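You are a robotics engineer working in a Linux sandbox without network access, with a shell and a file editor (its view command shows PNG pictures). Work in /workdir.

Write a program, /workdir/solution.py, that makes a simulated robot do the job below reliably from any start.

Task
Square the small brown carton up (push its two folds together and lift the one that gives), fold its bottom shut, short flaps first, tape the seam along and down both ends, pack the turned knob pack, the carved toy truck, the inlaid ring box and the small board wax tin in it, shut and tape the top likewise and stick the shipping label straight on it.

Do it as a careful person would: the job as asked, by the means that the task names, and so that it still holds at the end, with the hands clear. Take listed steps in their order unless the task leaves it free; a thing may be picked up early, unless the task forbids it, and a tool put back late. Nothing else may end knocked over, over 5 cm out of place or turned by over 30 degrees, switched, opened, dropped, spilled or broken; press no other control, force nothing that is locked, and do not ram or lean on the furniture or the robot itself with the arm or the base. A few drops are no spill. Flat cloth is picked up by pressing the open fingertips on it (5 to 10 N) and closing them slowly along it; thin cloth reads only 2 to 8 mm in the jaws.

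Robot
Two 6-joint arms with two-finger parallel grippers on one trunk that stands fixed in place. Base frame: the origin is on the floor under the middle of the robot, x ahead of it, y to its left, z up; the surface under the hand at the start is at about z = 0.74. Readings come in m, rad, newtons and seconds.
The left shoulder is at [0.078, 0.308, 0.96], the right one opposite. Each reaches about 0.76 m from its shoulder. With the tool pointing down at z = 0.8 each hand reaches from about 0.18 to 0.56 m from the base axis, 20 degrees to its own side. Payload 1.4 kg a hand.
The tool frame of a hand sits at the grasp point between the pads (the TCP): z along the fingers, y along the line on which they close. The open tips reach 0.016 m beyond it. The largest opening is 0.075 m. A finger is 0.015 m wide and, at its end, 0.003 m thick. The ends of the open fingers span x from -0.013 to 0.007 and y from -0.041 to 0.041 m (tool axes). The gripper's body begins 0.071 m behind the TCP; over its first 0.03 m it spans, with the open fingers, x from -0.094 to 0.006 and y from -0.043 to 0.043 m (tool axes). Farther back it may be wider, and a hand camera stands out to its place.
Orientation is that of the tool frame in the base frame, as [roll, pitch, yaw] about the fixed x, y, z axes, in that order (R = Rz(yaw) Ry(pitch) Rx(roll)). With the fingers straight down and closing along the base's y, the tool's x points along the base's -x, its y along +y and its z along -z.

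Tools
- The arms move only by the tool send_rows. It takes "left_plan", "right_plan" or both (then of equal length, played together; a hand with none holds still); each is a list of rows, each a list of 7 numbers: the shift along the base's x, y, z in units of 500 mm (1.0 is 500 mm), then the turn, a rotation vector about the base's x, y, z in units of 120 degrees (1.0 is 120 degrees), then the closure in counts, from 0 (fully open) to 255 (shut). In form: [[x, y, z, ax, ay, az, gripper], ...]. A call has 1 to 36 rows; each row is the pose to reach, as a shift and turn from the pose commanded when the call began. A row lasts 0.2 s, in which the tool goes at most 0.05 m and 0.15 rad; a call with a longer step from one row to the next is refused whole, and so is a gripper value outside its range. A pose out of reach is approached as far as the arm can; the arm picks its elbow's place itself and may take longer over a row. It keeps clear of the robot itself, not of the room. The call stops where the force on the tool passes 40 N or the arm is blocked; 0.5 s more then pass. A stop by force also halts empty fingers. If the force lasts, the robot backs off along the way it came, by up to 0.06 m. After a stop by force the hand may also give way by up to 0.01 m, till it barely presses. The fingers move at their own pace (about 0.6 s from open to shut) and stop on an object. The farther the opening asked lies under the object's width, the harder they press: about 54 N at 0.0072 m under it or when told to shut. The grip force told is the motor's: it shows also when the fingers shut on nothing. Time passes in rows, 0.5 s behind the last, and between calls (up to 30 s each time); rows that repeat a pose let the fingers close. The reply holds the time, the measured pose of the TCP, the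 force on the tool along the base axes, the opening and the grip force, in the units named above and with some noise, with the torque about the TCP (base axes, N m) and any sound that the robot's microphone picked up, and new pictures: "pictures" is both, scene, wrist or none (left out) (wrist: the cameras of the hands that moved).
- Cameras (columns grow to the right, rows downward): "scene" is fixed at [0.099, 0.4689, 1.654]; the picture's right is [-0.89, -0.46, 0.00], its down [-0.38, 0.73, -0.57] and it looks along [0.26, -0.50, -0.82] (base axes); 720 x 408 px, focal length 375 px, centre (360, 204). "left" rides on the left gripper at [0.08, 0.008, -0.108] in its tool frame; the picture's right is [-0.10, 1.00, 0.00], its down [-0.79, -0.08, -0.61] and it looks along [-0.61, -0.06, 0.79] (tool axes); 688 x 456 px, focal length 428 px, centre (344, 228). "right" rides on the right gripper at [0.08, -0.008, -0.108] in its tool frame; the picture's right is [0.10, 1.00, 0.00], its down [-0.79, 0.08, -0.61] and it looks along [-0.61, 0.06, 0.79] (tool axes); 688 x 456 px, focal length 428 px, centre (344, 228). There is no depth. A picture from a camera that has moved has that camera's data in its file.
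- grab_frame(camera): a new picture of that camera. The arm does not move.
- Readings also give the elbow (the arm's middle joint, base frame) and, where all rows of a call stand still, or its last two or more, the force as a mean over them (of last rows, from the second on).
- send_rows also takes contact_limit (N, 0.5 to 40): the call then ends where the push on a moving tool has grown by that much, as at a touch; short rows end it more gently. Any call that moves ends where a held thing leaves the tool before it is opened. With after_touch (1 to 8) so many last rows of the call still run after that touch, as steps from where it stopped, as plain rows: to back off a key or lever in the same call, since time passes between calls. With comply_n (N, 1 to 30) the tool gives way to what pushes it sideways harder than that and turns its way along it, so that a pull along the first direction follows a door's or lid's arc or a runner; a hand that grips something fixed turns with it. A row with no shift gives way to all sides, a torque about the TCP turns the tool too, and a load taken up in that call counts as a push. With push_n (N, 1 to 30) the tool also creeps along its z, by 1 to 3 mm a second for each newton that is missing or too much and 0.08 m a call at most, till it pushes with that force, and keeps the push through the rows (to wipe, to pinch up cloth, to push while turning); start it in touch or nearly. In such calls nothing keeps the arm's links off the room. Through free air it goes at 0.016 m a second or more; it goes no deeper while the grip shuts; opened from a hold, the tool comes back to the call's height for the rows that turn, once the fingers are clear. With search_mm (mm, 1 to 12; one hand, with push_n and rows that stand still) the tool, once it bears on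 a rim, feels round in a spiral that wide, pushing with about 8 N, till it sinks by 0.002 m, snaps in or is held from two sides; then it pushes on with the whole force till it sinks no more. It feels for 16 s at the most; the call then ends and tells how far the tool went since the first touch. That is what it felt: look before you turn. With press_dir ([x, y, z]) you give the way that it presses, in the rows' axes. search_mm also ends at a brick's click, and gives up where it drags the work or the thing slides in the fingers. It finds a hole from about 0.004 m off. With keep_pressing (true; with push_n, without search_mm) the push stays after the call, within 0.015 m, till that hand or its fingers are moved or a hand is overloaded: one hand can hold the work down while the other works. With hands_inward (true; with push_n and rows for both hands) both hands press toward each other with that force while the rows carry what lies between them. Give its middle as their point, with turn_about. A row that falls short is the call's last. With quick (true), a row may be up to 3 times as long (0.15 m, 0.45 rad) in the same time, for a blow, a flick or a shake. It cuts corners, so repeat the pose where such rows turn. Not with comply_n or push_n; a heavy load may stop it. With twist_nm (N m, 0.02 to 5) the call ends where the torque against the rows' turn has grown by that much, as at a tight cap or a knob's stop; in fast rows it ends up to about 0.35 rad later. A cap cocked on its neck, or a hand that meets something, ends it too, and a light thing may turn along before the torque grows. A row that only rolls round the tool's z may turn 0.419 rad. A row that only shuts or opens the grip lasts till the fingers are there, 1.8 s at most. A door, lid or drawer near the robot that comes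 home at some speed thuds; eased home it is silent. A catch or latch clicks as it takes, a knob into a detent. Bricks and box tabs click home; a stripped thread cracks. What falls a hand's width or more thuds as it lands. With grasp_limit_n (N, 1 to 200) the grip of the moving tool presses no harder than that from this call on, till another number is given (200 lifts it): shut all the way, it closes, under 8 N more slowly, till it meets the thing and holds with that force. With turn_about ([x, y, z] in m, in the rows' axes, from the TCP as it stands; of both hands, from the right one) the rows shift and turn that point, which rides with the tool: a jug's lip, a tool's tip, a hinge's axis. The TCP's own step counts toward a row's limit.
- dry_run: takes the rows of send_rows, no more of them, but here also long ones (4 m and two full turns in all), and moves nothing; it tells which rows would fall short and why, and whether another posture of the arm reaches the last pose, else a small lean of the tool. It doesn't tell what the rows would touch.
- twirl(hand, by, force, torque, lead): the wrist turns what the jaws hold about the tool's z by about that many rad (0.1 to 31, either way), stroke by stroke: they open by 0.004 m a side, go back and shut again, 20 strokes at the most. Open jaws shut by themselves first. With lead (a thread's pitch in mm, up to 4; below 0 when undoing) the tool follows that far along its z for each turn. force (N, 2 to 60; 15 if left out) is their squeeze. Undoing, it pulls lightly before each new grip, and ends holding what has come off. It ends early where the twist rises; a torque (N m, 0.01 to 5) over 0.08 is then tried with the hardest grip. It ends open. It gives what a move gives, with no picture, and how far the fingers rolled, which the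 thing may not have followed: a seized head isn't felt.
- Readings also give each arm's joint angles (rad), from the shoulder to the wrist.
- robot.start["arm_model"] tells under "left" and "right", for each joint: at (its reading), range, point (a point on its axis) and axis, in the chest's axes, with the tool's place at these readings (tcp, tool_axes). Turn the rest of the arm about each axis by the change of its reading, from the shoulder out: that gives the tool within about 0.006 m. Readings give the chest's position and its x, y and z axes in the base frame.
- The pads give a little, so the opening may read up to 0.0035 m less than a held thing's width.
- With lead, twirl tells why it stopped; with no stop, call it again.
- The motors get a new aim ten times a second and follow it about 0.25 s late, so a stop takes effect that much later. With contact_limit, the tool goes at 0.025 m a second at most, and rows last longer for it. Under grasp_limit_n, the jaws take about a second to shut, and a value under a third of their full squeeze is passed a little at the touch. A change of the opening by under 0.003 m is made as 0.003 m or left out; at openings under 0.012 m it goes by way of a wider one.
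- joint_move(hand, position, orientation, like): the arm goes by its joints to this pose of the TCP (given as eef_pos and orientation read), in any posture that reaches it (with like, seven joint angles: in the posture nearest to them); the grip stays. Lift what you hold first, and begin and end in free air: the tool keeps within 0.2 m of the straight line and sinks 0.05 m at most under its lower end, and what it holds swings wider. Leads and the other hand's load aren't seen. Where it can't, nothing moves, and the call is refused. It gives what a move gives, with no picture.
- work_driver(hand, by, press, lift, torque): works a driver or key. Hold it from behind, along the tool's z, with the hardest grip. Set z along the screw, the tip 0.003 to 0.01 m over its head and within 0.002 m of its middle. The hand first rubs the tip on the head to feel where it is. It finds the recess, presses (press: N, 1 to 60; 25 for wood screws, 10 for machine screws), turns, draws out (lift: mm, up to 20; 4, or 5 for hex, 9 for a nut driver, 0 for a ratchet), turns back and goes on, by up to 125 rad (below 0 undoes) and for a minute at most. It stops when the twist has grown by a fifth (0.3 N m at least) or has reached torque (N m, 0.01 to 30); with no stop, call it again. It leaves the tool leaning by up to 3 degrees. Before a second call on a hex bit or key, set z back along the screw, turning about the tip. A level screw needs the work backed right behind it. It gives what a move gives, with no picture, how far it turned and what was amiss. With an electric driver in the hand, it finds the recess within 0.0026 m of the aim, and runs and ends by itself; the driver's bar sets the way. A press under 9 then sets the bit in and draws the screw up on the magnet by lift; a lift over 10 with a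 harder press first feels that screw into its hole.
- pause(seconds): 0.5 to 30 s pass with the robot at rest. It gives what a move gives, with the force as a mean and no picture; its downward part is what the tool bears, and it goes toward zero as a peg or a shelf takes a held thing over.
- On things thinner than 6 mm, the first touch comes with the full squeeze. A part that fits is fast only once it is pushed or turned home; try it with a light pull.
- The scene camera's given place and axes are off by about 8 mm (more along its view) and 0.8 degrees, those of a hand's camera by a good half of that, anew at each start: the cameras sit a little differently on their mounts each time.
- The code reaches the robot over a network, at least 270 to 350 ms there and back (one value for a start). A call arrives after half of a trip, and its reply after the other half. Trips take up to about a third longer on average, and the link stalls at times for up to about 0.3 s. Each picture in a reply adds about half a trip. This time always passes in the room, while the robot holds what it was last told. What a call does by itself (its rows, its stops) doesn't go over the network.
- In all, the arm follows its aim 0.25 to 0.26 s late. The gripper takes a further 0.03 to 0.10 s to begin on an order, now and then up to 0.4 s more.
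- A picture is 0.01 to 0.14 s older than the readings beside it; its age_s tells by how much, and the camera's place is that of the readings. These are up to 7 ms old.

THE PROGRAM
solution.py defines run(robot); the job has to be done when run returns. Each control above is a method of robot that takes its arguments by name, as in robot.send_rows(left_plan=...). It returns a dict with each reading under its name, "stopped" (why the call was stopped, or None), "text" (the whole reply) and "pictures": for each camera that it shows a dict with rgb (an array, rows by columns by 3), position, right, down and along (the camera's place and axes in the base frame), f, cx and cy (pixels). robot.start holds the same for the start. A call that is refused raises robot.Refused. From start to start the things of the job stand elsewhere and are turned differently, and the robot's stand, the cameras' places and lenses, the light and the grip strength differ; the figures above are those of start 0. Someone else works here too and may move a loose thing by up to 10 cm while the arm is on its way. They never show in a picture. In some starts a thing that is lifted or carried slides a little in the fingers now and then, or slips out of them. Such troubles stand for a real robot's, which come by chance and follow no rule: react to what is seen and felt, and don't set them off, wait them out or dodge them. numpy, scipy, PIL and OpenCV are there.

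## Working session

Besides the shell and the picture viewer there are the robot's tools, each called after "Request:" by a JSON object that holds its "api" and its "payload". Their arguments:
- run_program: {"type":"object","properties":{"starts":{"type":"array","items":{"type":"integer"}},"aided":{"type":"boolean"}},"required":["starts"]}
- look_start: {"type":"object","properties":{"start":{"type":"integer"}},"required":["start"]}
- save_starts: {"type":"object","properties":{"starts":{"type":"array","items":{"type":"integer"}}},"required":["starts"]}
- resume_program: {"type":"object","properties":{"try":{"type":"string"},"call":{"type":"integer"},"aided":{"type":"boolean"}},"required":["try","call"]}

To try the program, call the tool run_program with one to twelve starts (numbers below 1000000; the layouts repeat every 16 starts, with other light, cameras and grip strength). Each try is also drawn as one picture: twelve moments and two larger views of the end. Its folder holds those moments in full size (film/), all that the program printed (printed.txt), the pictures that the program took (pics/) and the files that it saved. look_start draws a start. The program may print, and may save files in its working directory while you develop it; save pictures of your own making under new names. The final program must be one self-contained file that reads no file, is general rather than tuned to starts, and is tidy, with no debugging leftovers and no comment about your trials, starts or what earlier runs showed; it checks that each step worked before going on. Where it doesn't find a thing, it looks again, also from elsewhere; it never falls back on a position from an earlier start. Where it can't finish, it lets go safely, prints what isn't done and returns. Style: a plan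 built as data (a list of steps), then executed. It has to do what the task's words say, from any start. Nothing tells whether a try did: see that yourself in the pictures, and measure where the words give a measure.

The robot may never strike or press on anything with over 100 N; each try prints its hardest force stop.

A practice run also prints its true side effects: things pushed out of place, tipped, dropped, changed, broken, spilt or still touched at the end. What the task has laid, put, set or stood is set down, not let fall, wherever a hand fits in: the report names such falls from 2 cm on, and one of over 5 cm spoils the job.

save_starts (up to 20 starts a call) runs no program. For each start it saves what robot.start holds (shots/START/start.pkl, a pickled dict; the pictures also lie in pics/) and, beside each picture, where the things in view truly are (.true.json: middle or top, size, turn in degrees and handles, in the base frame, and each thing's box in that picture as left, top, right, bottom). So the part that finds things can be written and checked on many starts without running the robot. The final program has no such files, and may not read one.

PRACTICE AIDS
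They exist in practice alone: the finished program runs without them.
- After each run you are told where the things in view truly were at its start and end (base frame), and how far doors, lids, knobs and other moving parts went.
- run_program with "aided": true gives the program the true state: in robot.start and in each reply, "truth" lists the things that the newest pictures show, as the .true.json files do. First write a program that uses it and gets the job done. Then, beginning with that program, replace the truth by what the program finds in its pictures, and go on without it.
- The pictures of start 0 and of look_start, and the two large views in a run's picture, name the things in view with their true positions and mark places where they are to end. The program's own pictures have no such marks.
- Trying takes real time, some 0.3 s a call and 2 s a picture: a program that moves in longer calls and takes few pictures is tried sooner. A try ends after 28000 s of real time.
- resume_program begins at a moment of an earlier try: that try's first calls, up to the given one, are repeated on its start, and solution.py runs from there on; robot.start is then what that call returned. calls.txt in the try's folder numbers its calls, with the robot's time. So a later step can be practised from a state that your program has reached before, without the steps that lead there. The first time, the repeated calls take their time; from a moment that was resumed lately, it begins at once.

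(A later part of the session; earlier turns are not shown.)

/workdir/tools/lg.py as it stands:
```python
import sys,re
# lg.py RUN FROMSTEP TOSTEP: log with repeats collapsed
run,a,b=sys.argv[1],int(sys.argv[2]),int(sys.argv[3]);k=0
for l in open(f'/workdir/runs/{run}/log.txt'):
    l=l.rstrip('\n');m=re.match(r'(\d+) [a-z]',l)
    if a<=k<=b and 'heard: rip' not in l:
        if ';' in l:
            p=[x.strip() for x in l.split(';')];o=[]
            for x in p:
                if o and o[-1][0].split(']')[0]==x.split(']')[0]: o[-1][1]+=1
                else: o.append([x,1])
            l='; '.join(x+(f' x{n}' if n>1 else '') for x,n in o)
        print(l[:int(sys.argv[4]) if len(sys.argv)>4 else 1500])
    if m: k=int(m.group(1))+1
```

```bash
cd /workdir && cat fin/h_carry.py fin/i_carton.py
```

```text
# ---------------------------------------------------------------- carrying things

TAKEN_AT = {'knob pack': V(0, 0, 29), 'toy truck': V(0, 0, 31), 'ring box': V(0, 0, 29), 'wax tin': V(0, 0, 25), 'gun': V(-75, -18, 25)}
JAWS = {'knob pack': 48, 'toy truck': 28, 'ring box': 52, 'wax tin': 56, 'gun': 23}     # a thing's width between the pads, mm
GENTLE_SQUEEZE = 20     # N
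WEIGHT = {'gun': (V(30, -5, 25), 4), **{name: (V(0, 0, 18), 1) for name in GOODS}}      # where its weight acts, and that weight


def grips(name, tilts, point=None):
    """The tool's places on a thing, at these tilts and from each side that the thing can be taken from."""
    point = TAKEN_AT[name] if point is None else point
    return [Frame(Rz(az) @ point / 1000, tool(az, tilt)) for az in range(0, 360, max(SYMMETRY[name], 30)) for tilt in tilts]


def grasp(spot, grip, gap=None, up=0):
    """The waypoint at which the hand has the grip on a thing at spot."""
    at = on_table(*spot)
    return Way(at(*grip.origin * 1000) + UP * up / 1000, at.R @ grip.R, gap, pt=ZERO)


def wide(name): return min(JAWS[name] + 32, 75)
def eyeing(way): return way.but(p=way.p + UP * 0.03 + way.R @ V(0.04, 0, -0.07))


def awkwardness(room, hand, name, spot, grip):
    """How much stands against a hand taking a thing from spot, or leaving it there, with this grip."""
    way = grasp(spot, grip, wide(name))
    if way.solve(hand)[1] < 0: return 50
    tips = way.p + hand_points(way.gap / 1000)[:len(FINGER)] @ way.R.T
    strain = [s for w in (way, way.back(50), eyeing(way)) for s in room.strain({hand: w})]
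    return norm(strain + [room.keeps(tips, 10)]) + 0.5 * (1 + way.R[2, 2])


def pick(job, name, choose):
    """Takes a thing up from the table. choose() gives the awkwardness, the hand, the grip and whatever goes with them."""
    sought = False
    for _ in range(7):
        cost, *choice = choose()
        if cost > 14: raise Trouble(f'there is no way to move the {name}')
        hand, grip = choice[:2]; arm = job.arms[hand]
        job.rest(OTHER[hand])
        job.go(hand, eyeing(grasp(job.spots[name], grip, 75)))
        spot = job.spot_of(name, [job.eyes.look(hand)], job.spots[name])
        sought = spot is None and not sought
        if sought: job.find(name)
        if sought or spot is not None and job.note(name, spot) > 0.02: continue
        way = grasp(job.spots[name], grip, wide(name))
        job.move({hand: way.back(45)}, hold=1); job.settle(hand)
        if job.move({hand: [way.back(k) for k in (34, 23, 13, 8, 4, 0)]}, hold=1) and norm(arm.pose(ZERO)[0] - way.p) < 0.012:
            job.move({hand: way.but(gap=0)}, hold=5, grasp_limit_n=FULL_SQUEEZE if name == 'gun' else GENTLE_SQUEEZE)
        if arm.opening == 0 and (abs(arm.gap - JAWS[name]) < 7 if name == 'gun' else arm.gap > 20):
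            arm.load = grip.local(WEIGHT[name][0] / 1000) / 1000, WEIGHT[name][1]
            arm.held = grip.local(GUN_SKIN / 1000 if name == 'gun' else skin(shape(name, ZERO)) - UP * TABLE) / 1000
            job.holding[hand] = name, grip, job.spots[name]
            if job.withdraw({hand: way.but(gap=0).back(0, 55)}, hold=1) and arm.holds(): return choice
        arm.release()
        job.move({hand: Way(gap=75)}, hold=2); job.withdraw({hand: way.but(gap=75).back(30, 45)})
    raise Trouble(f'the {name} cannot be picked up')


def lost(job, name, hand):
    """Whether a thing has slipped out of the hand. It is then taken to lie below that hand."""
    if job.arms[hand].holds(): return False
    job.arms[hand].release()
    job.spots[name] = V(*job.arms[hand].pose(ZERO)[0][:2], 0)
    return True


def bring(job, name, hand, way):
    """Takes the hand that holds a thing to a waypoint. False where the thing slipped out on the way."""
    try:
        job.go(hand, way, job.boxes(name), turn=0.1)
    except Trouble:
        if job.arms[hand].holds(): raise
    return not lost(job, name, hand)


def put(job, name, hand, grip, spot):
    """Sets the thing in a hand down at spot. False where it slipped out on the way."""
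    if not bring(job, name, hand, grasp(spot, grip, up=45)): return False
    job.move({hand: grasp(spot, grip, up=12)}, step=15, hold=1); job.settle(hand)
    if lost(job, name, hand): return False
    job.arms[hand].release()
    job.move({hand: grasp(spot, grip, up=-1)}, step=5, hold=1)
    job.move({hand: grasp(spot, grip, wide(name))}, hold=3)
    job.withdraw({hand: grasp(spot, grip).back(30, 35)})
    job.spots[name] = V(*spot)
    return True


def set_down(job, hand):
    """Sets the thing in a hand down where it was taken from."""
    name, grip, spot = job.holding[hand]
    if not put(job, name, hand, grip, spot): job.find(name)


def carry(job, name, choose):
    """Moves a thing. choose() gives the awkwardness, the hand, the grip and the spot to take it to."""
    for _ in range(4):
        if put(job, name, *pick(job, name, choose)): return
        job.find(name)
    raise Trouble(f'the {name} keeps slipping')


def free_spots(job, name, about, yaws, points=np.zeros((0, 3))):
    """Spots on the table where a thing stands clear of the others and of the points: nearest to about first, tight ones last."""
    others, (right, left), tight = job.boxes(name), job.sides, []
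    places = itertools.product(np.arange(job.near + 0.035, 0.64, 0.02), np.arange(right + 0.04, left - 0.035, 0.02))
    for (x, y), yaw in itertools.product(sorted(places, key=lambda place: norm(place - about[:2]))[:400], yaws):
        own = shape(name, (x, y, yaw)); edges = skin(own[:1])
        if max(job.near - edges[:, 0].min(), right - edges[:, 1].min(), edges[:, 1].max() - left) > -0.005: continue
        clear = distance(skin(own), others).min()
        if clear > 0.012 and distance(points, own).min(initial=1) > 0.028:
            if clear > 0.025: yield V(x, y, yaw)
            else: tight.append(V(x, y, yaw))
    yield from tight


def best_move(job, name, spots, further=lambda spot: 0):
    """The least awkwardness, and its hand, grip and spot, for moving a thing to one of the spots; earlier ones are preferred."""
    room, best = job.room(name), (40,)
    hands, tilts = (['right'], range(-10, 31, 10)) if name == 'gun' else (HANDS, range(-30, 41, 10))
    takes = sorted(((awkwardness(room, hand, name, job.spots[name], grip), hand, grip) for hand in hands for grip in grips(name, tilts)), key=lambda t: t[0])
    for k, spot in enumerate(spots):
        if k * 0.004 + takes[0][0] > best[0] - 0.3: break
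        later = further(spot) + k * 0.004 + 3 * math.exp((job.near - spot[0]) / 0.03)
        for cost, hand, grip in takes:
            if later + cost < min(best[0], 14):
                best = min(best, (later + cost + awkwardness(room, hand, name, spot, grip), hand, grip, spot), key=lambda b: b[0])
    job.log_choice(name, best)
    return best


def clear_away(job, points, names):
    """Moves those of the named things away that stand among the points."""
    for name in sorted(set(names) & set(job.spots), key=lambda name: -job.spots[name][1]):
        if distance(points, shape(name, job.spots[name])).min() < 0.02:
            about = job.spots[name] + V(0, -0.05 if name == 'gun' else 0.05, 0)
            yaws = (40, 20, 0, -20) if name == 'gun' else (*about[2] + V(0, 45, -45, 90, -90), 0, 90)
            carry(job, name, lambda: best_move(job, name, free_spots(job, name, about, yaws, points)))
            job.rest()


def lay_gun_ready(job, sweep):
    """Turns the gun on the table so that the right hand can take the grip for taping."""
    def regrip(spot): return awkwardness(job.room('gun'), 'right', 'gun', spot, GUN_GRIP)
    if regrip(job.spots['gun']) > 1.5:
        carry(job, 'gun', lambda: best_move(job, 'gun', free_spots(job, 'gun', V(0.38, -0.56), (50, 35, 65), sweep.points), regrip))


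def return_gun(job):
    """Puts the gun back where it lay at first."""
    def at_home(spot): return norm(spot[:2] - job.gun_home[:2]) < 0.03 and abs(wrap(spot[2] - job.gun_home[2])) < 17
    def spots(): return filter(at_home, itertools.chain([job.gun_home], free_spots(job, 'gun', job.gun_home, job.gun_home[2] + V(0, 12, -12))))
    for _ in range(3):
        job.find('gun')
        if at_home(job.spots['gun']): return
        carry(job, 'gun', lambda: best_move(job, 'gun', spots()))
    raise Trouble('the gun is not back in its place')

# ---------------------------------------------------------------- squaring the carton

CREASE_SETS = 7         # seconds for which a crease is held, so that it springs back less


def fixtures(job): return job.room('carton', 'gun', *GOODS)


def arrange(job):
    """Chooses where on the table each piece of work is done."""
    plans = []
    for start in ((), (0.41, -0.26, -100, 0.38, -0.2, -35), (0.42, -0.2, -125, 0.39, -0.14, -42), (0.38, -0.2, -80, 0.35, -0.17, -45)):
        plans.append(Arrangement.suited(fixtures(job), start, known={}))
        if plans[-1].left_over < 1.9: break
    job.layout = min(plans, key=lambda plan: plan.left_over)
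    job.layout.known.clear()
    job.log_layout(plans)


def fit_to_square(job):
    return job.hold(Squaring).left_over < 1.2 and job.hold(Raising, carton=job.carton.but(skew=90), goal=job.layout.standing).left_over < 1.2


def make_room(job, *holds):
    """Moves away what stands in the way of these holds and of the layout's work that is still to come."""
    planned = [hold for _, hold in job.layout.holds()][2 * (not job.carton.lying):]
    clear_away(job, Sweep(*planned, *holds).points, ('gun', *GOODS))


def slide(job, kind, goal, will_do):
    """Slides the carton under both fingertips until it is at goal, or near it where will_do says that it will do."""
    for _ in range(8):
        off = job.carton.spot - goal
        if (norm(off[:2]) < 0.01 and abs(off[2]) < 3) or (norm(off[:2]) < 0.03 and abs(off[2]) < 10 and will_do(job)): return
        make_room(job, job.hold(kind, fixtures(job), goal=goal))
        hold = job.hold(kind, goal=goal)
        job.gather({hand: hold.press(hand, 0, 30) for hand in HANDS})
        job.play({hand: [hold.press(hand, 0, 8), hold.press(hand, 0, 0, 1)] for hand in HANDS}, step=5, hold=2)
        shares, ways = np.linspace(0, hold.part, 9), {hand: [] for hand in HANDS}
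        for hand, (last, share) in itertools.product(HANDS, zip(shares, shares[1:])):
            step = hold.press(hand, share).p - hold.press(hand, last).p
            ways[hand].append(hold.press(hand, share, 0, 1, hold.PULL * step / (norm(step) + 0.0002)))
        job.play(ways, step=8, hold=2)
        for _ in range(3):
            misses = {hand: (hold.press(hand, hold.part).p - arm.pose()[0]) * V(1, 1, 0) for hand, arm in job.arms.items()}
            job.log_text(str([fmt(m[:2] * 1000) for m in misses.values()]))
            if max(map(norm, misses.values())) < 0.005: break
            ways = {hand: [hold.press(hand, hold.part, 0, 0, ways[hand][-1].F + 130 * miss)] for hand, miss in misses.items()}
            job.play(ways, hold=2)
        job.play({hand: hold.press(hand, hold.part, 0, 0.7).but(p=arm.pose()[0]) for hand, arm in job.arms.items()})
        job.withdraw({hand: hold.press(hand, hold.part, 40) for hand in HANDS})
        job.carton = job.carton.but(spot=hold.spot(hold.part))
        job.see_carton()
    raise Trouble('the carton does not slide into place')


def pin_lower_layer(job, hold):
    """Feels with the left fingertip for the narrow ledge by which the lower layer juts out, and presses on it."""
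    def height(y):
        trace, job.trace = job.trace, False
        job.move({'left': [job.left.goal().back(0, 14), hold.pin(y - 5, 22)]}, step=12)
        job.move({'left': [hold.pin(y - 2, 13), hold.pin(y, 7), *(hold.pin(y, 7, push) for push in (1.3, 2.7, 4))]}, step=4, hold=1)
        job.trace = trace
        return (job.left.pose()[0][2] - TABLE) * 1000

    def on_ledge(z): return 1.3 < z - np.median(heights[:3]) < 4.8

    y, heights = -137, [height(-139), height(-137)]
    while y < -108 and heights[-1] < np.median(heights[:3]) + 4.8 and not all(map(on_ledge, heights[-3:])):
        y += 2; heights.append(height(y))
    job.log_text(f'ledge {y} {fmt(heights, 1)}')
    for back in (0, 2, 3.5, 1, 5):
        if on_ledge(height(y - back) if back else heights[-1]):
            job.move({'left': [hold.pin(y - back, 6, push) for push in (7, 11)]}, hold=1)
            job.log_text(f'  {back} {(job.left.pose()[0][2] - TABLE) * 1000:.1f}')
            return True
    return False


def push_over(job, hold):
    """Lifts the far fold with the right fingertip and pushes it over, as far as it takes to spring back upright."""
    job.move({'right': [hold.fold(0, 0, 18).back(0, 5), hold.fold(0, 0, 15).but(F=-1.5 * UP)]}, step=4, hold=1)
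    floor = UP * (job.right.pose()[0][2] - TABLE - 0.001)
    def arc(angles, push): return {'right': [way.but(p=way.p + floor) for way in (hold.fold(angle, push) for angle in angles)]}

    job.move(arc([0], 2), step=4, hold=1)
    job.move(arc((3, 6, 12, 20, 30), 3), step=8)
    job.move(arc((45, 60, 75, 90, 105, 120, hold.OVER), 3), step=12)
    job.call('pause', seconds=CREASE_SETS)
    job.move(arc((120, 105, 90, 75, 60), 0), step=12)


def square(job):
    """Pins the lower layer, lifts the far fold and pushes it past upright, so that the carton springs back to square."""
    for _ in range(4):
        if job.carton.skew > 75: return
        if job.carton.skew < 20: slide(job, Dragging, job.layout.flat, fit_to_square)
        make_room(job)
        flat, hold = job.carton, job.hold(Squaring)
        job.gather({'left': hold.unpinned(), 'right': hold.fold(0, 0, 22).back(0, 25)})
        if pin_lower_layer(job, hold):
            push_over(job, hold)
            job.carton = job.carton.but(skew=90)
        job.withdraw({'left': hold.unpinned()})
        job.see_carton(otherwise=[flat])
    raise Trouble('the carton does not open')


def carry_by_flap(job, hold):
    """Pinches a long flap, and takes the carton by it to where it is to stand."""
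    job.rest('right')
    job.gather({'left': hold.pinch(0, 44).back(60)})
    job.move({'left': hold.pinch(0, 44)}, step=15, hold=1)
    job.move({'left': hold.pinch(0, 0)}, hold=3)
    if not 1.2 < job.left.gap < 6: raise Trouble('the flap is not between the fingers')
    job.move({'left': [hold.pinch(angle) for angle in range(10, 91, 10)]}, step=12, turn=0.08, hold=1)
    job.move({'left': hold.pinch(90, 40)}, hold=2)
    job.withdraw({'left': hold.pinch(90, 40).back(55)})
    job.carton = job.carton.but(spot=hold.goal, lying=False)
    job.see_carton(otherwise=[hold.carton])


def stand_up(job):
    """Stands the lying carton on its far end."""
    if job.carton.lying:
        make_room(job)
        carry_by_flap(job, job.hold(Raising, goal=job.layout.standing))
    if job.carton.lying: raise Trouble('the carton does not stand')


def bring_back(job):
    """Takes the open carton back to its place where it has strayed from it."""
    off = job.carton.spot - job.layout.standing
    if (norm(off[:2]) > 0.032 or abs(off[2]) > 11) and job.carton.upper[2] < 25:
        hold = job.hold(Shifting, goal=job.layout.standing)
        if hold.left_over < 6: carry_by_flap(job, hold)


def lay_down(job):
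    """Lays the carton that stands on its open end on its side."""
    if job.carton.lying: return
    slide(job, Turning, job.layout.tipping, lambda job: job.hold(Tipping, goal=job.layout.laid).left_over < 1.5)
    hold, standing = job.hold(Tipping, goal=job.layout.laid), job.carton
    def both(*step): return {hand: hold.squeeze(hand, *step) for hand in HANDS}

    job.gather(both(0, 0, 30))
    job.play(both(0, 0, 12), step=10)
    job.play(both(0, 2), step=6, hold=1)
    job.play(both(0, 7), hold=2)
    job.play({hand: [hold.squeeze(hand, angle, 7) for angle in range(15, 91, 15)] for hand in HANDS}, step=12, turn=0.08, hold=1)
    job.play({hand: [hold.squeeze(hand, 90), hold.squeeze(hand, 90, 0, 20)] for hand in HANDS}, step=10, hold=1)
    job.withdraw({hand: hold.squeeze(hand, 90, 0, 25).back(20, 40) for hand in HANDS})
    job.carton = Carton(hold.goal, skew=90, lower=standing.upper)
    job.see_carton(otherwise=[standing])
    if not job.carton.lying: raise Trouble('the carton does not tip over')
```

```bash
cd /workdir && cat fin/j_seal.py fin/k_pack.py fin/l_label.py fin/z_plan.py
```

```text
# ---------------------------------------------------------------- shutting and taping an end

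SHEARS = (0, 0.7, 1.4, 2.1, -1.5, -2.3, -3.1, -3.9, 0, 0.7, -0.7)       # N


def press_in(job, hold, hands):
    """Pushes the flaps in by stages, each with the force that the last one took. False where a flap catches for good.

    While the flaps pass the rim, a shear pulls the carton square so that they fit between its walls. Where one catches
    on a wall, more shear is tried, and then less.
    """
    shears = list(np.clip(0.27 * (90 - job.carton.skew), 0, 1.8) * (hold.DEEP > 90) + V(*SHEARS))
    efforts, lifts, history = np.ones(len(hands)), np.zeros(len(hands)), [np.full(len(hands), -90)] * 2
    for _ in range(34):
        angles, felt, sunk = np.transpose([hold.felt(hand, job.arms[hand]) for hand in hands])
        job.log_fold(angles, felt, sunk)
        if all((angles > hold.DEEP - 4) | (angles > hold.DEEP - 17) & (angles < history[-2] + 3)): return True
        if 70 < angles.min() < min(100, history[-1].min() + 2.5): shears.pop(0)
        if not shears or np.ptp(angles) > 60 or any((sunk > 15) & (angles < 45)): break
        history.append(angles)
        if angles.mean() > 12: efforts = np.clip(0.3 * efforts + 0.7 * felt, 0.8, 1.7)
        lifts = np.clip(lifts + 0.7 * sunk, 0, 12)
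        goals = np.minimum(np.maximum(angles, 0) + 13, min(max(angles.min(), 0) + 28, hold.DEEP))
        job.move({hand: hold.push(hand, goal, effort, 0, shears[0] * (50 < angles.min() < 100), lift)
                  for hand, goal, effort, lift in zip(hands, goals, efforts, lifts)}, step=5)
    return False


def fold_pair(job, kind):
    """Pushes two facing flaps well past where they are to stay, and holds them there while their creases set."""
    def standing(): return [hand for hand in HANDS if job.carton.upper[kind.FLAPS[hand]] < 0.7 * kind.REST]
    def pushes(*steps): return {hand: [hold.push(hand, *step) for step in steps] for hand in hands}

    hold, hands = job.hold(kind), standing() or HANDS
    starts = {hand: hold.push(hand, 0, 0, 24) if hand in hands else hold.brace(hand, 0).back(0, 30) for hand in HANDS}
    job.gather({hand: way.back(0, 30) for hand, way in starts.items()})
    for hand in {*HANDS} - {*hands}: job.move({hand: [hold.brace(hand, 0.3), hold.brace(hand, 1)]}, step=8, hold=2)
    job.move(pushes((0, 0, 24), (0, 0, 5)), step=15)
    done = press_in(job, hold, hands)
    if done: job.call('pause', seconds=CREASE_SETS)
    reached = min(hold.DEEP, *(hold.felt(hand, job.arms[hand])[0] for hand in hands))
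    job.move(pushes(*[(angle,) for angle in reached * V(0.8, 0.65, 0.47)]), step=15)
    job.withdraw({hand: arm.goal().back(0, 60) for hand, arm in job.arms.items()})
    job.carton = job.carton.with_flaps([kind.FLAPS[hand] for hand in hands], kind.REST if done else max(0.5 * reached, 0))
    job.see_carton()
    return done and not standing()


def fold_short(job):
    bring_back(job)
    if not fold_pair(job, ShortFolding): raise Trouble('a short flap does not stay folded')


def fold_long(job):
    """Folds the long flaps. They wedge on a short flap that has sprung up too far, which is then folded again."""
    bring_back(job)
    if fold_pair(job, LongFolding): return
    if job.carton.upper[::2].max() < 25: fold_short(job)
    raise Trouble('a long flap does not stay folded')


def up_and_over(job, hold):
    """Rolls the gun up the near wall, and on till it is felt to have gone over the edge."""
    end, push = hold.END, V(-5.5, 0, 0)
    job.play({'right': [hold.roller(end, hold.LOW), hold.roller(end, hold.LOW, push)],
              'left': [hold.shut(0, 40, V(0, 0, -16)), hold.shut(0, 40, V(3, 0, -16))]}, step=8, hold=3)
    job.play({'right': hold.roller(end, 34, push)}, step=6)
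    wall = hold.miss(job.right)[0]
    if abs(wall + hold.GIVE) > 16: raise Trouble('the roller does not meet the wall where it should')
    hold.off = V(wall + hold.GIVE, 0, 0)
    for down in range(26, -20, -5):
        job.play({'right': hold.roller(end, down, 0.8 * push)}, step=5)
        if hold.miss(job.right)[0] < -hold.GIVE - 5: break
    else:
        raise Trouble('the roller does not get over the edge')
    job.play({'right': [hold.roller(end - 16, 0, V(-2, 0, -1)), hold.roller(end - 20, 0, V(-0.5, 0, -6))],
              'left': hold.shut(0, 40, V(0, 0, -16))}, step=4, hold=1)


def over_and_down(job, hold):
    """Lets the roller over the far edge, rolls it down that wall and tips the gun till its blade cuts the tape."""
    end, push = -hold.END, V(5.5, 0, 0)
    hold.off = hold.off + UP * (hold.miss(job.right)[2] + hold.GIVE - 2)
    job.play({'right': [hold.roller(end + 8, 1, -3 * UP), hold.roller(end - 10, 8), hold.roller(end - 10, 31)]}, step=6)
    job.play({'right': hold.roller(end, 31, push), 'left': hold.steady(0, V(-3, 0, -16))}, hold=3)
    if hold.miss(job.right)[0] > 25: raise Trouble('the roller does not meet the wall where it should')
    job.heard = ''
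    job.play({'right': hold.roller(end, hold.LOW, push)}, step=5)
    for tipped in hold.CUT + V(0, 6, 12):
        job.play({'right': hold.roller(end, hold.LOW, push, tipped)}, turn=0.04, hold=1)
        if 'snap' in job.heard: break
    job.play({'right': [hold.roller(end, hold.LOW, ZERO, hold.CUT), hold.roller(end - 22, hold.LOW, ZERO, hold.CUT)],
              'left': hold.steady(0, V(0, 0, -16))}, step=8)


def lay_tape(job):
    """Tapes the seam in one stroke. Tells whether the tape was heard to pay out all along it without tearing."""
    hold, press = job.hold(Taping), -6 * UP
    job.go('left', hold.shut(62, 75)); job.settle('left')
    job.travel('right', hold.roller(hold.END + 25, hold.LOW), job.boxes('gun'), turn=0.08); job.settle('right')
    job.play({'left': [hold.shut(30, 75, -3 * UP), hold.shut(10, 60, -8 * UP), hold.shut(0, 40, -14 * UP)]}, step=10, hold=3)
    up_and_over(job, hold)
    job.heard = ''
    job.play({'right': hold.roller(hold.PAUSE, 0, press)}, step=7)
    job.carton = job.carton.but(upper=[90] * 4)
    job.withdraw({'left': hold.shut(25, 40)})
    job.play({'left': [hold.steady(30), hold.steady(3), hold.steady(0, -16 * UP)]}, step=10, hold=1)
    job.play({'right': [hold.roller(x, 0, press) for x in (0, -55, -103)]}, step=8)
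    laid = job.heard.count('rip') >= 3 and 'snap' not in job.heard
    over_and_down(job, hold)
    job.withdraw({'left': hold.steady(50)})
    job.rest('left', boxes=job.boxes('gun'))
    job.withdraw({'right': hold.roller(-hold.END - 22, -45, ZERO, hold.CUT)})
    if not laid: job.carton = hold.carton
    return laid


def tape_seen(job):
    """Whether the flaps are seen to stay shut, with tape all along their seam."""
    views = job.see_carton()
    at, top = job.carton.frame, job.carton.rim + BOARD
    contrasts = V(*[tape_contrast(views, at(x, 0, top), at.along(0, 1)) for x in range(-90, 91, 45)])
    job.log_tape(contrasts, views)
    return job.carton.upper.min() > 80 and not (contrasts < 0.15).any()


def tape(job):
    if job.carton.upper[::2].min() < 0.7 * LongFolding.REST: fold_long(job)
    lay_gun_ready(job, Sweep(*[hold for _, hold in job.layout.holds()][2:]))
    pick(job, 'gun', lambda: (0, 'right', GUN_GRIP))
    laid = lay_tape(job)
    set_down(job, 'right')
    if not (tape_seen(job) and laid): raise Trouble('the tape does not lie as it should')

# ---------------------------------------------------------------- packing

# The hand only just fits into the carton, and the short flaps swing down to 40 mm above its floor, so the taller things go
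# in the middle. A slot gives the thing's x, y and z there, the hand's lean along and across the carton that keeps it off
# the walls, and where on the thing it is held: how far along and how high.
SLOTS = {'knob pack': (-10, 24, 0, -3, 14, 8, 32), 'toy truck': (-9, -31, 0, -2, -11, 4, 34),
         'ring box': (-2, 18, 36, -1, 9, 0, 32), 'wax tin': (67, -3, 0, 34, 0, -2, 28)}
INSIDE, OVER_FLAPS = 65, 200    # mm above the floor


def held_at(name): return V(SLOTS[name][5], 0, SLOTS[name][6])


def in_slot(carton, name, gap=None, up=0, aside=ZERO):
    """The waypoint at which a held thing stands on one of its bottom edges in its slot, or up mm on the way there."""
    at, (x, y, z, lean, cant) = carton.frame, SLOTS[name][:5]
    y, lean, cant = between(V(y, lean, cant), V(10, max(lean, 5), 8), np.interp(up, (INSIDE, OVER_FLAPS), (0, 1)))
    edge = V(0, math.copysign(GOODS[name][1] / 2, cant), 0)
    place = V(x, y, 2 * BOARD + up + z * (1 - up / OVER_FLAPS)) + aside - edge + Rx(cant) @ (edge + held_at(name))
    return Way(at(*place), at.R @ Rx(cant) @ tool(0, lean), gap, pt=ZERO)


def packing_take(job, name):
    """A function that gives the awkwardness, hand and grip of the best way to take a thing from a spot into its slot."""
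    room, about, takes = job.room(name), job.room(name, 'carton'), grips(name, SLOTS[name][3:4], held_at(name))
    inside = {hand: norm([about.strain({hand: in_slot(job.carton, name, 30, up)}) for up in (0, INSIDE, OVER_FLAPS)]) for hand in HANDS}
    hands = [hand for hand in HANDS if inside[hand] < max(3, min(inside.values()) + 0.1)]
    return lambda spot: min(((inside[hand] + awkwardness(room, hand, name, spot, grip), hand, grip) for hand in hands for grip in takes), key=lambda t: t[0])


def hand_over(job, name):
    """Moves a thing to where a hand that reaches its slot can take it: first between the arms, then to the right one."""
    def move(about, further): return best_move(job, name, free_spots(job, name, about, range(-180, 180, 30)), further)

    def direct():
        take = packing_take(job, name)
        return lambda spot: take(spot)[0]

    def by_right():
        at_once, room = direct(), job.room(name)
        return lambda spot: min(at_once(spot), 2.5 + min(awkwardness(room, 'right', name, spot, grip) for grip in grips(name, (10, 30))))

    middle = V(max(0.28, job.near + 0.05), 0.12)
    if by_right()(job.spots[name]) > 4.5 and move(middle, by_right())[0] > 5.5:
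        clear_away(job, on_table(*middle).origin + np.vstack([disc(r, 20) for r in (20, 50)]) / 1000, [other for other in GOODS if other != name])
    for about, further in ((middle, by_right), (V(0.33, -0.2), direct)):
        job.log_text(f'{name} {further.__name__} {further()(job.spots[name]):.1f}')
        if further()(job.spots[name]) > 4.5: carry(job, name, lambda: move(about, further()))


def lower_in(job, name, hand):
    """Lowers the thing in a hand into its slot and lets it go. Where it meets something, it tries beside that."""
    arm, outward = job.arms[hand], np.sign(V(*SLOTS[name][:2], 0))
    def way(*step): return in_slot(job.carton, name, *step)

    for aside in (ZERO, outward * 6, outward * V(-6, -6, 0), outward * V(-6, 6, 0)):
        job.move({hand: way(None, OVER_FLAPS, aside)}, step=20, hold=1); job.settle(hand)
        job.move({hand: way(None, INSIDE, aside)}, step=12, hold=1); job.settle(hand)
        job.move({hand: way(None, 3, aside)}, step=6, hold=1)
        job.log_text(f'{name} miss {fmt(job.carton.frame.local(arm.pose(ZERO)[0]) - job.carton.frame.local(way(None, 3, aside).p))}')
        if arm.pose(ZERO)[0][2] < way(None, 15).p[2] or not arm.holds(): break
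    arm.release()
    job.move({hand: way(None, -2, aside)}, step=4, hold=1)
    job.move({hand: way(min(arm.gap + 9, 75), 0, aside)}, hold=3)
    job.move({hand: [way(None, INSIDE, aside), way(None, OVER_FLAPS)]}, step=14)


def fell_in(job, name):
    """Looks for a thing that has slipped out of the hand, and tells whether it lies in the carton."""
    def off_opening(): return outside(job.carton.frame.local(on_table(*job.spots[name]).origin)[:2], V(LENGTH, WIDTH) / 2)
    try:
        job.find(name)
    except Trouble:
        if off_opening() < 60: return True
        raise
    return off_opening() < 0


def pack(job, name):
    def choose():
        hand_over(job, name)
        return packing_take(job, name)(job.spots[name])

    for _ in range(4):
        bring_back(job)
        hand, _ = pick(job, name, choose)
        kept = bring(job, name, hand, in_slot(job.carton, name, None, OVER_FLAPS))
        if kept: lower_in(job, name, hand)
        if kept or fell_in(job, name):
            del job.spots[name]
            return job.see_carton(hand)
    raise Trouble(f'the {name} keeps slipping')

# ---------------------------------------------------------------- labelling

def labelling(job, room, spot):
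    holds = [Labelling.suited(room, carton=job.carton.but(spot=spot), feeder=job.spots['feeder'], roll=roll) for roll in (90, -90)]
    return min(holds, key=lambda hold: hold.left_over)


def make_way_to_label(job):
    """Slides the carton aside where it stands too near the feeder."""
    tried = []
    for aside in np.arange(0, 0.13, 0.025):
        tried.append(labelling(job, fixtures(job), job.carton.spot - V(0, aside, 0)))
        if tried[-1].left_over < 1: break
    hold = min(tried, key=lambda hold: hold.left_over)
    slide(job, Turning, hold.carton.spot, lambda job: labelling(job, fixtures(job), job.carton.spot).left_over < 1.2)


def peel(job, hold):
    """Pinches the label's end and peels it off the feeder."""
    for _ in range(3):
        views = list(job.tour('left', [on_table(*hold.feeder)(0, -30, LABEL_HEIGHT)] * 2, job.boxes(), (0.2, 0.28)))
        spot, share = fit_label(views, hold.feeder, (14, 8, 4))
        if share < 0.6: spot = feeder(views + [job.eyes.look('scene')])
        job.log_text(f'label {spot is not None and fmt(spot * V(1000, 1000, 1))} {share:.2f}')
        if spot is None: continue
        job.spots['feeder'] = hold.feeder = spot
        job.gather({'left': hold.peel(0, 30).back(40)})
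        job.move({'left': hold.peel(0, 30)}, step=8, hold=1); job.settle('left')
        job.move({'left': hold.peel(0)}, hold=3)
        job.log_text(f'gap {job.left.gap:.2f}')
        if 0.1 < job.left.gap < 1: return job.move({'left': [hold.peel(share) for share in (0.25, 0.5, 1)]}, step=5, hold=1)
        job.move({'left': hold.peel(0, 30)}, hold=2)
        job.withdraw({'left': hold.peel(0, 30).back(45)}, step=8)
    raise Trouble('the label cannot be taken')


def straighten(job, hold):
    """Holds the label over the carton, and takes out what it is seen to hang askew or aside."""
    x = V(hold.HALF - LABEL[1] * cos(55), 0, job.carton.rim + LABEL[1] * sin(55), 0, 45)
    for _ in range(2):
        job.go('left', hold.lay(55)); job.settle('left')
        sides = [job.carton.frame.along(ahead, -0.5, 1) for ahead in (0.1, 0.7)]
        views = list(job.tour('right', hold.hanging(x)[0][:1] * 2, job.boxes() + hold.hanging(x), (0.2, 0.32), sides))
        seen, share = fit_outline(views, hold.hanging, x, V(8, 8, 8, 8, 6), (20, 12, 6, 4), field=paper)
        job.log_hang(seen - x, share, views, hold.hanging(seen))
        if share < 0.4 or (abs(seen[1]) < 9 and abs(seen[3]) < 3): return
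        hold.aside, hold.askew = hold.aside + seen[1], hold.askew + seen[3]
    job.move({'left': hold.lay(55)}, step=8, hold=1)


def dab(job, hold, x, y, force=6):
    job.move({'right': hold.dab(x, y, 12)})
    job.move({'right': [hold.dab(x, y, 3), hold.dab(x, y, 0, force)]}, step=5, hold=2)


def label(job):
    hold = labelling(job, job.room('carton'), job.carton.spot)
    job.log_hold(hold)
    job.rest('right')
    peel(job, hold)
    straighten(job, hold)
    job.move({'left': [hold.lay(angle) for angle in (40, 25, 7)]}, step=5, hold=1)
    job.go('right', hold.dab(25, 0, 25))
    dab(job, hold, 25, 0)
    job.move({'left': hold.lay(7, 14)}, hold=2)
    job.withdraw({'left': hold.lay(7, 14).back(35)}, step=5)
    job.withdraw({'right': hold.dab(25, 0, 30)})
    job.rest('left')


def press_label(job):
    """Presses the whole label down, from the end that is stuck already to the one that was held."""
    hold = labelling(job, job.room('carton'), job.carton.spot)
    def seen():
        views = job.see_carton('right')
        return fit_outline(views, hold.hanging, V(-hold.HALF, 0, job.carton.rim + BOARD, 0, 0), V(10, 10, 0.5, 8, 0.5), (24, 14, 6, 4), field=paper)

    (start, aside, _, askew, _), share = seen()
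    if share < 0.5: raise Trouble('the label is not to be seen on the carton')
    hold.carton = job.carton
    job.go('right', hold.dab(45, 0, 25))
    for k, along in enumerate(np.linspace(LABEL[1] - 9, 7, 7)):
        for across in (-26, 0, 26)[::(-1) ** k]:
            x, y, _ = V(start, aside, 0) + Rz(askew) @ V(along, across, 0)
            dab(job, hold, x, y)
            job.move({'right': hold.dab(x, y, 10)})
    job.withdraw({'right': job.right.goal().back(0, 40)})
    x, share = seen()
    job.log_text(f'label lies {fmt(x, 1)} {share:.2f}')
    if share < 0.5 or abs(x[3]) > 8: raise Trouble('the label does not lie straight')

# ---------------------------------------------------------------- the plan

def sealing(end):
    return [(f'fold the short {end} flaps', fold_short),
            (f'fold the long {end} flaps', fold_long),
            (f'tape the {end}', tape)]


PLAN = [('look the table over', survey),
        ('choose where to work', arrange),
        ('square the carton up', square),
        ('stand it bottom up', stand_up),
        *sealing('bottom'),
        ('lay it on its side', lay_down),
        ('stand it on its bottom', stand_up),
        *[(f'pack the {name}', pack, name) for name in GOODS],
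        *sealing('top'),
        ('make way to the label', make_way_to_label),
        ('stick the label on', label),
        ('press the label down', press_label),
        ('put the tape gun back', return_gun),
        ('take the hands clear', Job.rest)]
TRIES = 3


def let_go(job):
    """Draws both hands back from the work, and sets down what they hold."""
    for hand, arm in job.arms.items():
        arm.reset()
        if 1 < arm.gap < 10: job.move({hand: Way(gap=30)}, hold=2)
    job.withdraw({hand: arm.goal().back(0 if arm.holds() else 25, 45) for hand, arm in job.arms.items()}, step=10)
    for hand, arm in job.arms.items():
        if arm.holds(): set_down(job, hand)
    if job.layout: job.rest()


def succeeds(job, step, *args):
    try:
        step(job, *args)
    except (Trouble, job.robot.Refused) as trouble:
        job.trouble = str(trouble)
        job.log_text(f'TROUBLE #{job.n} {step.__name__}: {trouble}')
        return False
    return True


def work(job, step, *args):
    """Does a step of the plan. After trouble it lets go, looks at the carton afresh and tries again."""
    for _ in range(TRIES):
        if succeeds(job, step, *args): return True
        succeeds(job, let_go)
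        if job.layout: succeeds(job, Job.see_carton)
    return False


def run(robot):
    job = Job(robot)
    for k, (what, *step) in enumerate(PLAN):
        if not work(job, *step):
            print(f'Could not {what}: {job.trouble}. Not done:', '; '.join(later for later, *_ in PLAN[k:]))
            return
    print('The carton is packed, taped and labelled.')
```

```bash
cd /workdir && cat src/devtail.py; echo ------; cat tools/L.py; echo -----; cat tools/ed.py; echo ----; cat tools/dr.py; ls runs/099_start29
```

```text
# ======== dev
import os, pickle, resource, sys, time
def fmt(v, k=0): return '[' + ' '.join(f'{x:.{k}f}' for x in v) + ']'
def _slim(v):
    w = copy.copy(v)
    for k in ('light', 'strength', 'hue', 'brown', 'hidden'): vars(w).pop(k, None)
    return w
FOLDS = True
class Dev(Job):
    n = 0; T = {}; trace = False; shots = []
    def call(s, name, **a):
        r = Job.call(s, name, **a); s.n += 1
        if r.get('truth'): s.T = {**s.T, **{t['name'].replace('small brown ', ''): t for t in r['truth']}}
        if r.get('stopped') or 'out of reach' in r.get('text', ''): print(f'  #{s.n} NOTE', str(r['stopped'])[:90], [l[:120] for l in r['text'].split('\n') if 'reach' in l])
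        s.sounds = [l for l in r.get('text', '').split('\n') if l.startswith('heard')]
        if s.sounds and not s.trace: print(f'  #{s.n}', *s.sounds)
        if name == 'joint_move': print(f'  #{s.n} realigned', a['hand'])
        return r
    def move(s, ways, **k):
        ok = Job.move(s, ways, **k)
        if s.trace and not any(w.joints for ws in ways.values() for w in (ws if isinstance(ws, list) else [ws])): s.say({h: (w[-1] if isinstance(w, list) else w).pt for h, w in ways.items()})
        return ok
    def log(s, c, share, views):
        s.views = views; o = f'  see #{s.n} {fmt(c.spot * V(1000, 1000, 1))} {share:.2f} n{len(views)}'
        if c.skew > 20: o += f' sk{c.skew:.0f} {fmt(c.upper)}'
        if 'carton' in s.T:
            t = s.T['carton']; m = panels(c.middle, c.skew, c.upper, c.lower)
            k = min((0, 2), key=lambda k: norm(m[3 * k][0] - t['centre'])); o += f" err{fmt((m[3 * k][0] - t['centre']) @ c.frame.R * 1000)}{wrap(c.spot[2] - t['yaw'], 180):.0f}"
        print(o)
    def log_layout(s, plans): a = s.layout; print('  layout', *[fmt(x * [1000, 1000, 1]) for x in (a.flat, a.standing, a.tipping, a.laid)], fmt([p.left_over for p in plans], 1))
    def log_hold(s, h): print(' ', type(h).__name__, ' '.join(f'{getattr(h, n):.{0 if abs(c[1]) > 1 else 2}f}' for n, c in h.CHOICES.items()), f'| {h.left_over:.1f}')
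    def log_choice(s, name, b):
        t = f'  {name[:4]} #{s.n} {b[0]:.1f} ' + (f'{b[1][0]}{deg(math.acos(-b[2].R[2, 2])):.0f}' + fmt(s.spots[name] * V(1000, 1000, 1)) + fmt(b[3] * V(1000, 1000, 1)) if len(b) > 1 else '')
        if t != getattr(s, 'said', ''): print(t)
        s.said = t
    def log_fold(s, a, f, k):
        if FOLDS: print(' ', fmt(a), fmt(f, 1), fmt(k), *[f"{t['now']:.0f}" for n, t in sorted(s.T.items()) if 'now' in t and 'flap' in n and 8 < t['now'] and abs(t['now'] - 90) > .35], end=';')
    def log_text(s, t): 'by_right' in t or 'direct' in t or print(' ', t)
    def shot(s, im):
        s.shots = s.shots + [cv2.resize(np.ascontiguousarray(im), (344, 228), interpolation=cv2.INTER_AREA)]
        rows = [np.hstack((s.shots + [s.shots[0] * 0] * 3)[k:k + 4]) for k in range(0, len(s.shots), 4)]; cv2.imwrite('peek.png', np.vstack(rows)[..., ::-1])
    def log_tape(s, c, views):
        print('  tape', fmt(c, 2), s.state()); at = s.carton.frame; e = 113.5
        u, y = np.meshgrid(np.arange(-200, 201, 1.), np.arange(-75, 76, 1.)); X = at.origin + np.stack([np.clip(u, -e, e), y, s.carton.rim + BOARD - np.maximum(abs(u) - e, 0)], -1) @ at.R.T / 1000
        N = np.stack([np.sign(u) * (abs(u) > e), 0 * u, 1. * (abs(u) <= e)], -1) @ at.R.T; out = np.zeros((*u.shape, 3))
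        for m in (u < -e, abs(u) <= e, u > e):
            def worth(v): d = v.p - X[m]; return np.nan_to_num(laid_on(v, v.light * 0 + 1, X) [m] * (d * N[m]).sum(-1) / norm(d, axis=-1)).mean()
            v = max(views, key=worth); uv = v.px(X).astype('float32'); im = cv2.remap(v.rgb, uv[..., 0], uv[..., 1], cv2.INTER_LINEAR)[m].astype(float)
            out[m] = im * 150 / np.percentile(im.max(1), 60).clip(10)
        for k in range(0, 81, 20): out[:8, [int(200 + e + k), int(200 - e - k)]] = 255
        s.shot(out.clip(0, 255).astype('uint8'))
    def log_hang(s, x, share, views, boxes):
        t = s.T.get('shipping label'); print('  hang', fmt(x, 1), f'{share:.2f}', t and wrap(t['yaw'] + 90 - s.T['carton']['yaw'], 180))
        for v in views:
            im = v.rgb.copy(); cv2.polylines(im, [cv2.convexHull(v.px(corners(boxes)[0]).astype('int32'))], True, (255, 0, 255)); s.shot(im)
    def say(s, pts):
        o = f'#{s.n}'; at = s.carton.frame
        for h, pt in pts.items():
            a = s.arms[h]; o += f" {h[0]}{fmt(at.local(a.pose(pt)[0]))} F{fmt(a.exerts(pt) @ at.R)}" + (f' g{a.gap:.0f}' if 0.5 < a.gap < 73 else '')
        now = s.state(); print(o, now if now != getattr(s, 'was', '') else '', *s.sounds); s.was = now
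    def state(s):
        T = s.T
        o = ' '.join(f"{''.join(w[0] for w in n.split()[1:-1])}{'W' if 'wall' in n else ''}={t['now']:.0f}" for n, t in sorted(T.items()) if 'now' in t and abs(t['now']) >= 1.5 and n not in ('carton back wall', 'carton right wall') and (s.carton.lower.min() < 45 or 'bottom' not in n))
        if 'carton' in T: o += f" c{fmt(V(*T['carton']['centre']) * 1000)}{T['carton']['yaw']:.0f}/{T['carton']['tilt']}"
        return o
def _enc(o):
    if isinstance(o, (Arm, Eyes, Carton, Frame, Way, View, Hold)): return ('@', type(o).__name__, {k: _enc(v) for k, v in vars(_slim(o) if isinstance(o, View) else o).items() if k != 'bot'})
    if isinstance(o, dict): return {k: _enc(v) for k, v in o.items()}
    if isinstance(o, (list, tuple)): return type(o)(map(_enc, o))
    return o
def _dec(o):
    if isinstance(o, tuple) and len(o) == 3 and isinstance(o[0], str) and o[0] == '@':
        x = object.__new__(globals()[o[1]]); vars(x).update(_dec(o[2])); return x
    if isinstance(o, dict): return {k: _dec(v) for k, v in o.items()}
    if isinstance(o, (list, tuple)): return type(o)(map(_dec, o))
    return o
def save_state(job, path, views=False):
    pickle.dump(_enc({k: v for k, v in vars(job).items() if k not in ('robot', 'reply', 'left', 'right', 'trace', 'shots') and (views or k != 'views')}), open(path, 'wb'))
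def load_state(path, robot=None):
    job = Dev(robot) if robot else object.__new__(Dev)
    vars(job).update(_dec(pickle.load(open(path, 'rb')))); job.eyes.bot = job; job.left, job.right = job.arms['left'], job.arms['right']
    job.heard = ''; vars(job).setdefault('holding', {})
    if job.layout and not hasattr(job.layout, 'laid'):
        L = job.layout; L.tip_x, L.tip_y, L.tip_yaw = L.tipping - L.standing
        job.layout = Arrangement([getattr(L, n, c[0]) for n, c in Arrangement.CHOICES.items()], known={})
    if robot:
        for a in job.arms.values(): a.take(robot.start)
    return job
_print, _t0 = print, time.time()
def print(*a, **k):
    with open(os.environ.get('LOG', 'log.txt'), 'a') as f: _print(*a, **k, file=f)
if os.getcwd() == '/workdir' and os.path.basename(sys.argv[0]) != 'solution.py' and 'TOOLS' in globals(): print = _print
def run(robot):
    import traceback
    job = load_state(f'/workdir/runs/{RESUME}/s{FIRST}.pkl', robot) if RESUME else Dev(robot)
    for k, (what, *step) in enumerate(PLAN):
        if not FIRST <= k <= LAST: continue
        job.trace = k in TRACE; t = time.process_time()
        try: ok = work(job, *step)
        except Exception: ok = False; job.trouble = traceback.format_exc()[-700:]
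        if not ok:
            print(f'FAILED {k} {what} #{job.n}:', job.trouble); _print(f'FAILED {k} {what} #{job.n}:', job.trouble); save_state(job, 'fail.pkl', True); return
        save_state(job, f's{k + 1}.pkl', True); vars(job).pop('views', None)
        print(f'{k} {what} #{job.n} cpu{time.process_time() - t:.0f} real{time.time() - _t0:.0f} m{resource.getrusage(0).ru_maxrss // 1024}', job.state() if job.trace else '')
    _print('done')
------
import glob,sys,os
TOOLS=1;sys.path.insert(0,'/workdir/tools')
exec(''.join(open(f).read() for f in sorted(glob.glob('/workdir/fin/*.py'))+['/workdir/src/devtail.py']))
def save(ims,cols,scale=1,name='a'):
    ims=[cv2.resize(np.ascontiguousarray(i),None,fx=scale,fy=scale,interpolation=cv2.INTER_AREA) for i in ims];h=max(i.shape[0] for i in ims);w=max(i.shape[1] for i in ims)
    S=np.zeros((h*-(-len(ims)//cols),w*cols,3),'uint8')
    for k,i in enumerate(ims):S[k//cols*h:k//cols*h+i.shape[0],k%cols*w:k%cols*w+i.shape[1]]=i
    cv2.imwrite(f'/workdir/pics/{name}.png',S[...,::-1])
def drawn(v,boxes,im=None,col=(255,0,255)):
    im=v.rgb.copy() if im is None else im;m,n=outline(v,boxes,0.004)
    if len(m):
        for u in v.px(on_edges(corners(boxes),m)):
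            x,y=np.round(u).astype(int)
            if 0<=y<im.shape[0] and 0<=x<im.shape[1]:im[y,x]=col
    return im
def views_of(run,job,first=0,last=1e9):
    """Views rebuilt from a run's pictures (the other arm is taken to be at rest)."""
    import json,types
    out=[];ref={}
    for f in sorted(glob.glob(f'/workdir/runs/{run}/pics/*.png'),key=lambda f:int(os.path.basename(f).split('_')[0])):
        if not first<=int(os.path.basename(f).split('_')[0])<=last: continue
        j=json.load(open(f[:-4]+'.json'));cam=f[:-4].split('_')[-1];j['rgb']=cv2.imread(f)[...,::-1].copy()
        arms={h:types.SimpleNamespace(q_read=REST[h].solve(h)[0],gap=75) for h in HANDS};v=View(cam,j,arms)
        if cam in HANDS:
            R=v.R@camera_axes(cam).T;v.arms[cam]=(ik(cam,v.p-R@CAMERA_AT[cam],R)[0],0.075)
        out.append(job.eyes.refresh(v))
    return out
-----
def sub(p,*pairs):
    p='/workdir/'+p; s=open(p).read()
    for a,b in zip(pairs[::2],pairs[1::2]):
        assert s.count(a)==1,(p,a,s.count(a)); s=s.replace(a,b)
    open(p,'w').write(s)
def cut(p,start,end,new):
    p='/workdir/'+p; s=open(p).read(); i=s.index(start); j=s.index(end,i) if end else len(s)
    open(p,'w').write(s[:i]+new+s[j:])
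----
# dry run of steps FIRST..LAST from a saved state, with an ideal robot
exec(open('/workdir/tools/L.py').read());import dry2
job=load_state(f'/workdir/runs/{sys.argv[1]}/s{sys.argv[2]}.pkl');st=dict(time_s=0)
for h,a in job.arms.items(): st.update({h+'_eef_pos':a.sent[0],h+'_orientation':Rotation.from_matrix(a.sent[1]).as_euler('xyz'),h+'_finger_gap':0.0026})
job.robot=dry2.R(st);job.reply=st;job.see_carton=lambda *a,**k:[];job.eyes.look=lambda c:None;job.spot_of=lambda name,*a:job.spots[name];T1=Arm.take;Arm.take=lambda s,r:(T1(s,r),setattr(s,'gap',25))[0];job.settle=lambda *a,**k:None
if not hasattr(job.layout,'choices'): job.layout.choices=None
if len(sys.argv)>4: exec(open(sys.argv[4]).read())
for k,(what,step,*args) in enumerate(PLAN):
    if int(sys.argv[2])<=k<=int(sys.argv[3]): step(job,*args);print(k,what,round(job.reply['time_s']))
calls.txt
fail.pkl
film
film.png
log.txt
pics
printed.txt
s1.pkl
s2.pkl
s3.pkl
solution.py
```

```bash
cd /workdir && echo "== 29"; python3 tools/lg.py 099_start29 0 30 420; echo "== 35"; python3 tools/lg.py 099_start35 0 3 420
```

```text
== 29
  see #40 [408 -206 -75] 0.98 n18 err[9 -13 -0]-2
0 look the table over #40 cpu10 real111 m268 
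  layout [413 -233 -72] [405 -133 -50] [368 -151 -83] [352 -154 -90] [12.3 2.3 4.0 1.8]
1 choose where to work #40 cpu77 real300 m268 
  Squaring -13 33 29 199 17 | 6.6
  Dragging -0.01 -0.02 -1 -83 2 24 2 140 -20 8 0 | 0.1
  ring #40 0.0 l0[352 35 -103][357 100 -103]
  gun #56 0.0 r0[356 -587 6][377 -640 -20]
  Dragging -0.01 -0.02 -1 -83 2 24 2 140 -20 8 0 | 0.1
  ['[-0 -13]', '[10 -8]']
  ['[1 -13]', '[10 -7]']
  ['[1 -12]', '[9 -7]']
  see #92 [412 -227 -74] 0.91 n5 err[9 -13 -0]-2
  Squaring -23 31 32 158 28 | 3.2
  ledge -121 [3.7 3.9 3.8 3.7 3.6 3.6 3.3 6.5 6.5 6.3]
    0 4.5
  see #128 [397 -148 -69] 0.48 n3 err[11 -11 -0]-2
  see #139 [397 -147 -68] 0.32 n8 err[11 -11 -0]-1
  see #150 [396 -144 -69] 0.37 n13 err[8 -10 -0]-2
  TROUBLE #152 square: the carton is not to be seen as it should be
  see #164 [422 -233 -77] 0.09 n5 sk90 [-0 1 -0 -0] err[101 -4 -0]-10
  see #175 [424 -230 -69] 0.09 n10 sk97 [10 -2 -0 -4] err[98 -16 -0]-2
  see #186 [428 -231 -69] 0.10 n15 sk91 [4 -0 0 -1] err[101 -12 -0]-2
  TROUBLE #188 see_carton: the carton is not to be seen as it should be
2 square the carton up #188 cpu36 real839 m286 
  Raising -5 45 20 88 0.33 -0.03 -0.00 | 2.9
  TROUBLE #193 stand_up: the flap is not between the fingers
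  see #205 [425 -222 -69] 0.16 n5 sk88 [0 -0 1 -4] err[91 -11 -0]-2
  see #216 [426 -224 -69] 0.20 n10 sk81 [2 1 1 3] err[93 -11 -0]-2
  see #227 [425 -223 -69] 0.15 n15 sk86 [2 1 1 2] err[92 -11 -0]-2
  TROUBLE #229 see_carton: the carton is not to be seen as it should be
  Raising -5 45 20 88 0.33 -0.03 -0.00 | 2.9
  TROUBLE #235 stand_up: the flap is not between the fingers
  see #247 [423 -224 -76] 0.07 n5 sk87 [1 -3 -0 -1] err[93 -2 -0]-9
  see #258 [431 -232 -71] 0.08 n10 sk93 [1 0 0 -1] err[102 -6 -0]-4
  see #269 [426 -220 -71] 0.08 n15 sk87 [-2 -5 -0 -6] err[89 -6 -0]-4
  TROUBLE #272 see_carton: the carton is not to be seen as it should be
  Raising -5 45 20 88 0.33 -0.03 -0.00 | 2.9
  TROUBLE #278 stand_up: the flap is not between the fingers
  see #290 [411 -230 -79] 0.07 n5 sk87 [0 -1 -0 -0] err[96 -11 -0]-12
  see #301 [420 -227 -76] 0.07 n10 sk88 [0 1 -0 -2] err[95 -5 -0]-9
  see #313 [421 -227 -77] 0.07 n15 sk88 [1 1 -0 -2] err[96 -4 -0]-10
  TROUBLE #315 see_carton: the carton is not to be seen as it should be
FAILED 3 stand it bottom up #315: the carton is not to be seen as it should be
== 35
  see #40 [301 -245 -66] 0.93 n18 err[4 -2 -0]0
0 look the table over #40 cpu10 real104 m268 
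  layout [417 -281 -85] [402 -180 -45] [383 -193 -77] [383 -190 -96] [11.7 0.9]
1 choose where to work #40 cpu38 real264 m268 
  Dragging 0.00 0.00 0 -89 13 32 1 140 -20 8 0 | 2.2
  toy  #40 0.0 l0[280 -21 -149][289 20 -194]
  gun #56 0.0 r0[350 -573 -17][349 -700 -20]
  Dragging 0.00 0.00 0 -89 13 32 1 140 -20 8 0 | 2.2
  ['[2 -8]', '[9 -1]']
  ['[2 -8]', '[8 -1]']
  ['[1 -7]', '[7 -0]']
  see #91 [421 -288 -82] 0.84 n5 err[5 -1 -0]-0
  Squaring -61 26 30 153 27 | 0.9
  ledge -121 [-4.9 -5.0 -5.1 -5.1 -4.9 -5.3 -5.2 -2.2 -2.2 1.8]
    3.5 -5.0
  see #132 [429 -274 -79] 0.88 n3 sk86 [1 -0 -0 2] err[4 -0 -0]-1
2 square the carton up #132 cpu15 real541 m268 
  Raising -9 40 16 90 0.36 -0.03 0.03 | 13.0
  see #150 [441 -148 -72] 0.18 n5 sk88 [1 -0 9 2] err[-15 -1 16]-28
  see #161 [430 -165 -80] 0.09 n10 sk85 [0 6 -1 2] err[-13 -18 16]-36
  see #172 [426 -164 -77] 0.11 n15 sk81 [-3 5 -4 45] err[-18 -20 16]-33
  TROUBLE #174 stand_up: the carton is not to be seen as it should be
  see #186 [418 -170 -30] 0.12 n5 sk83 [3 3 -1 1] err[23 -42 16]14
  see #197 [419 -162 -36] 0.12 n10 sk86 [1 0 -3 5] err[20 -33 16]8
  see #208 [430 -148 -49] 0.11 n15 sk89 [6 -2 4 4] err[10 -11 16]-5
  TROUBLE #210 see_carton: the carton is not to be seen as it should be
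3 stand it bottom up #210 cpu28 real857 m273 
```

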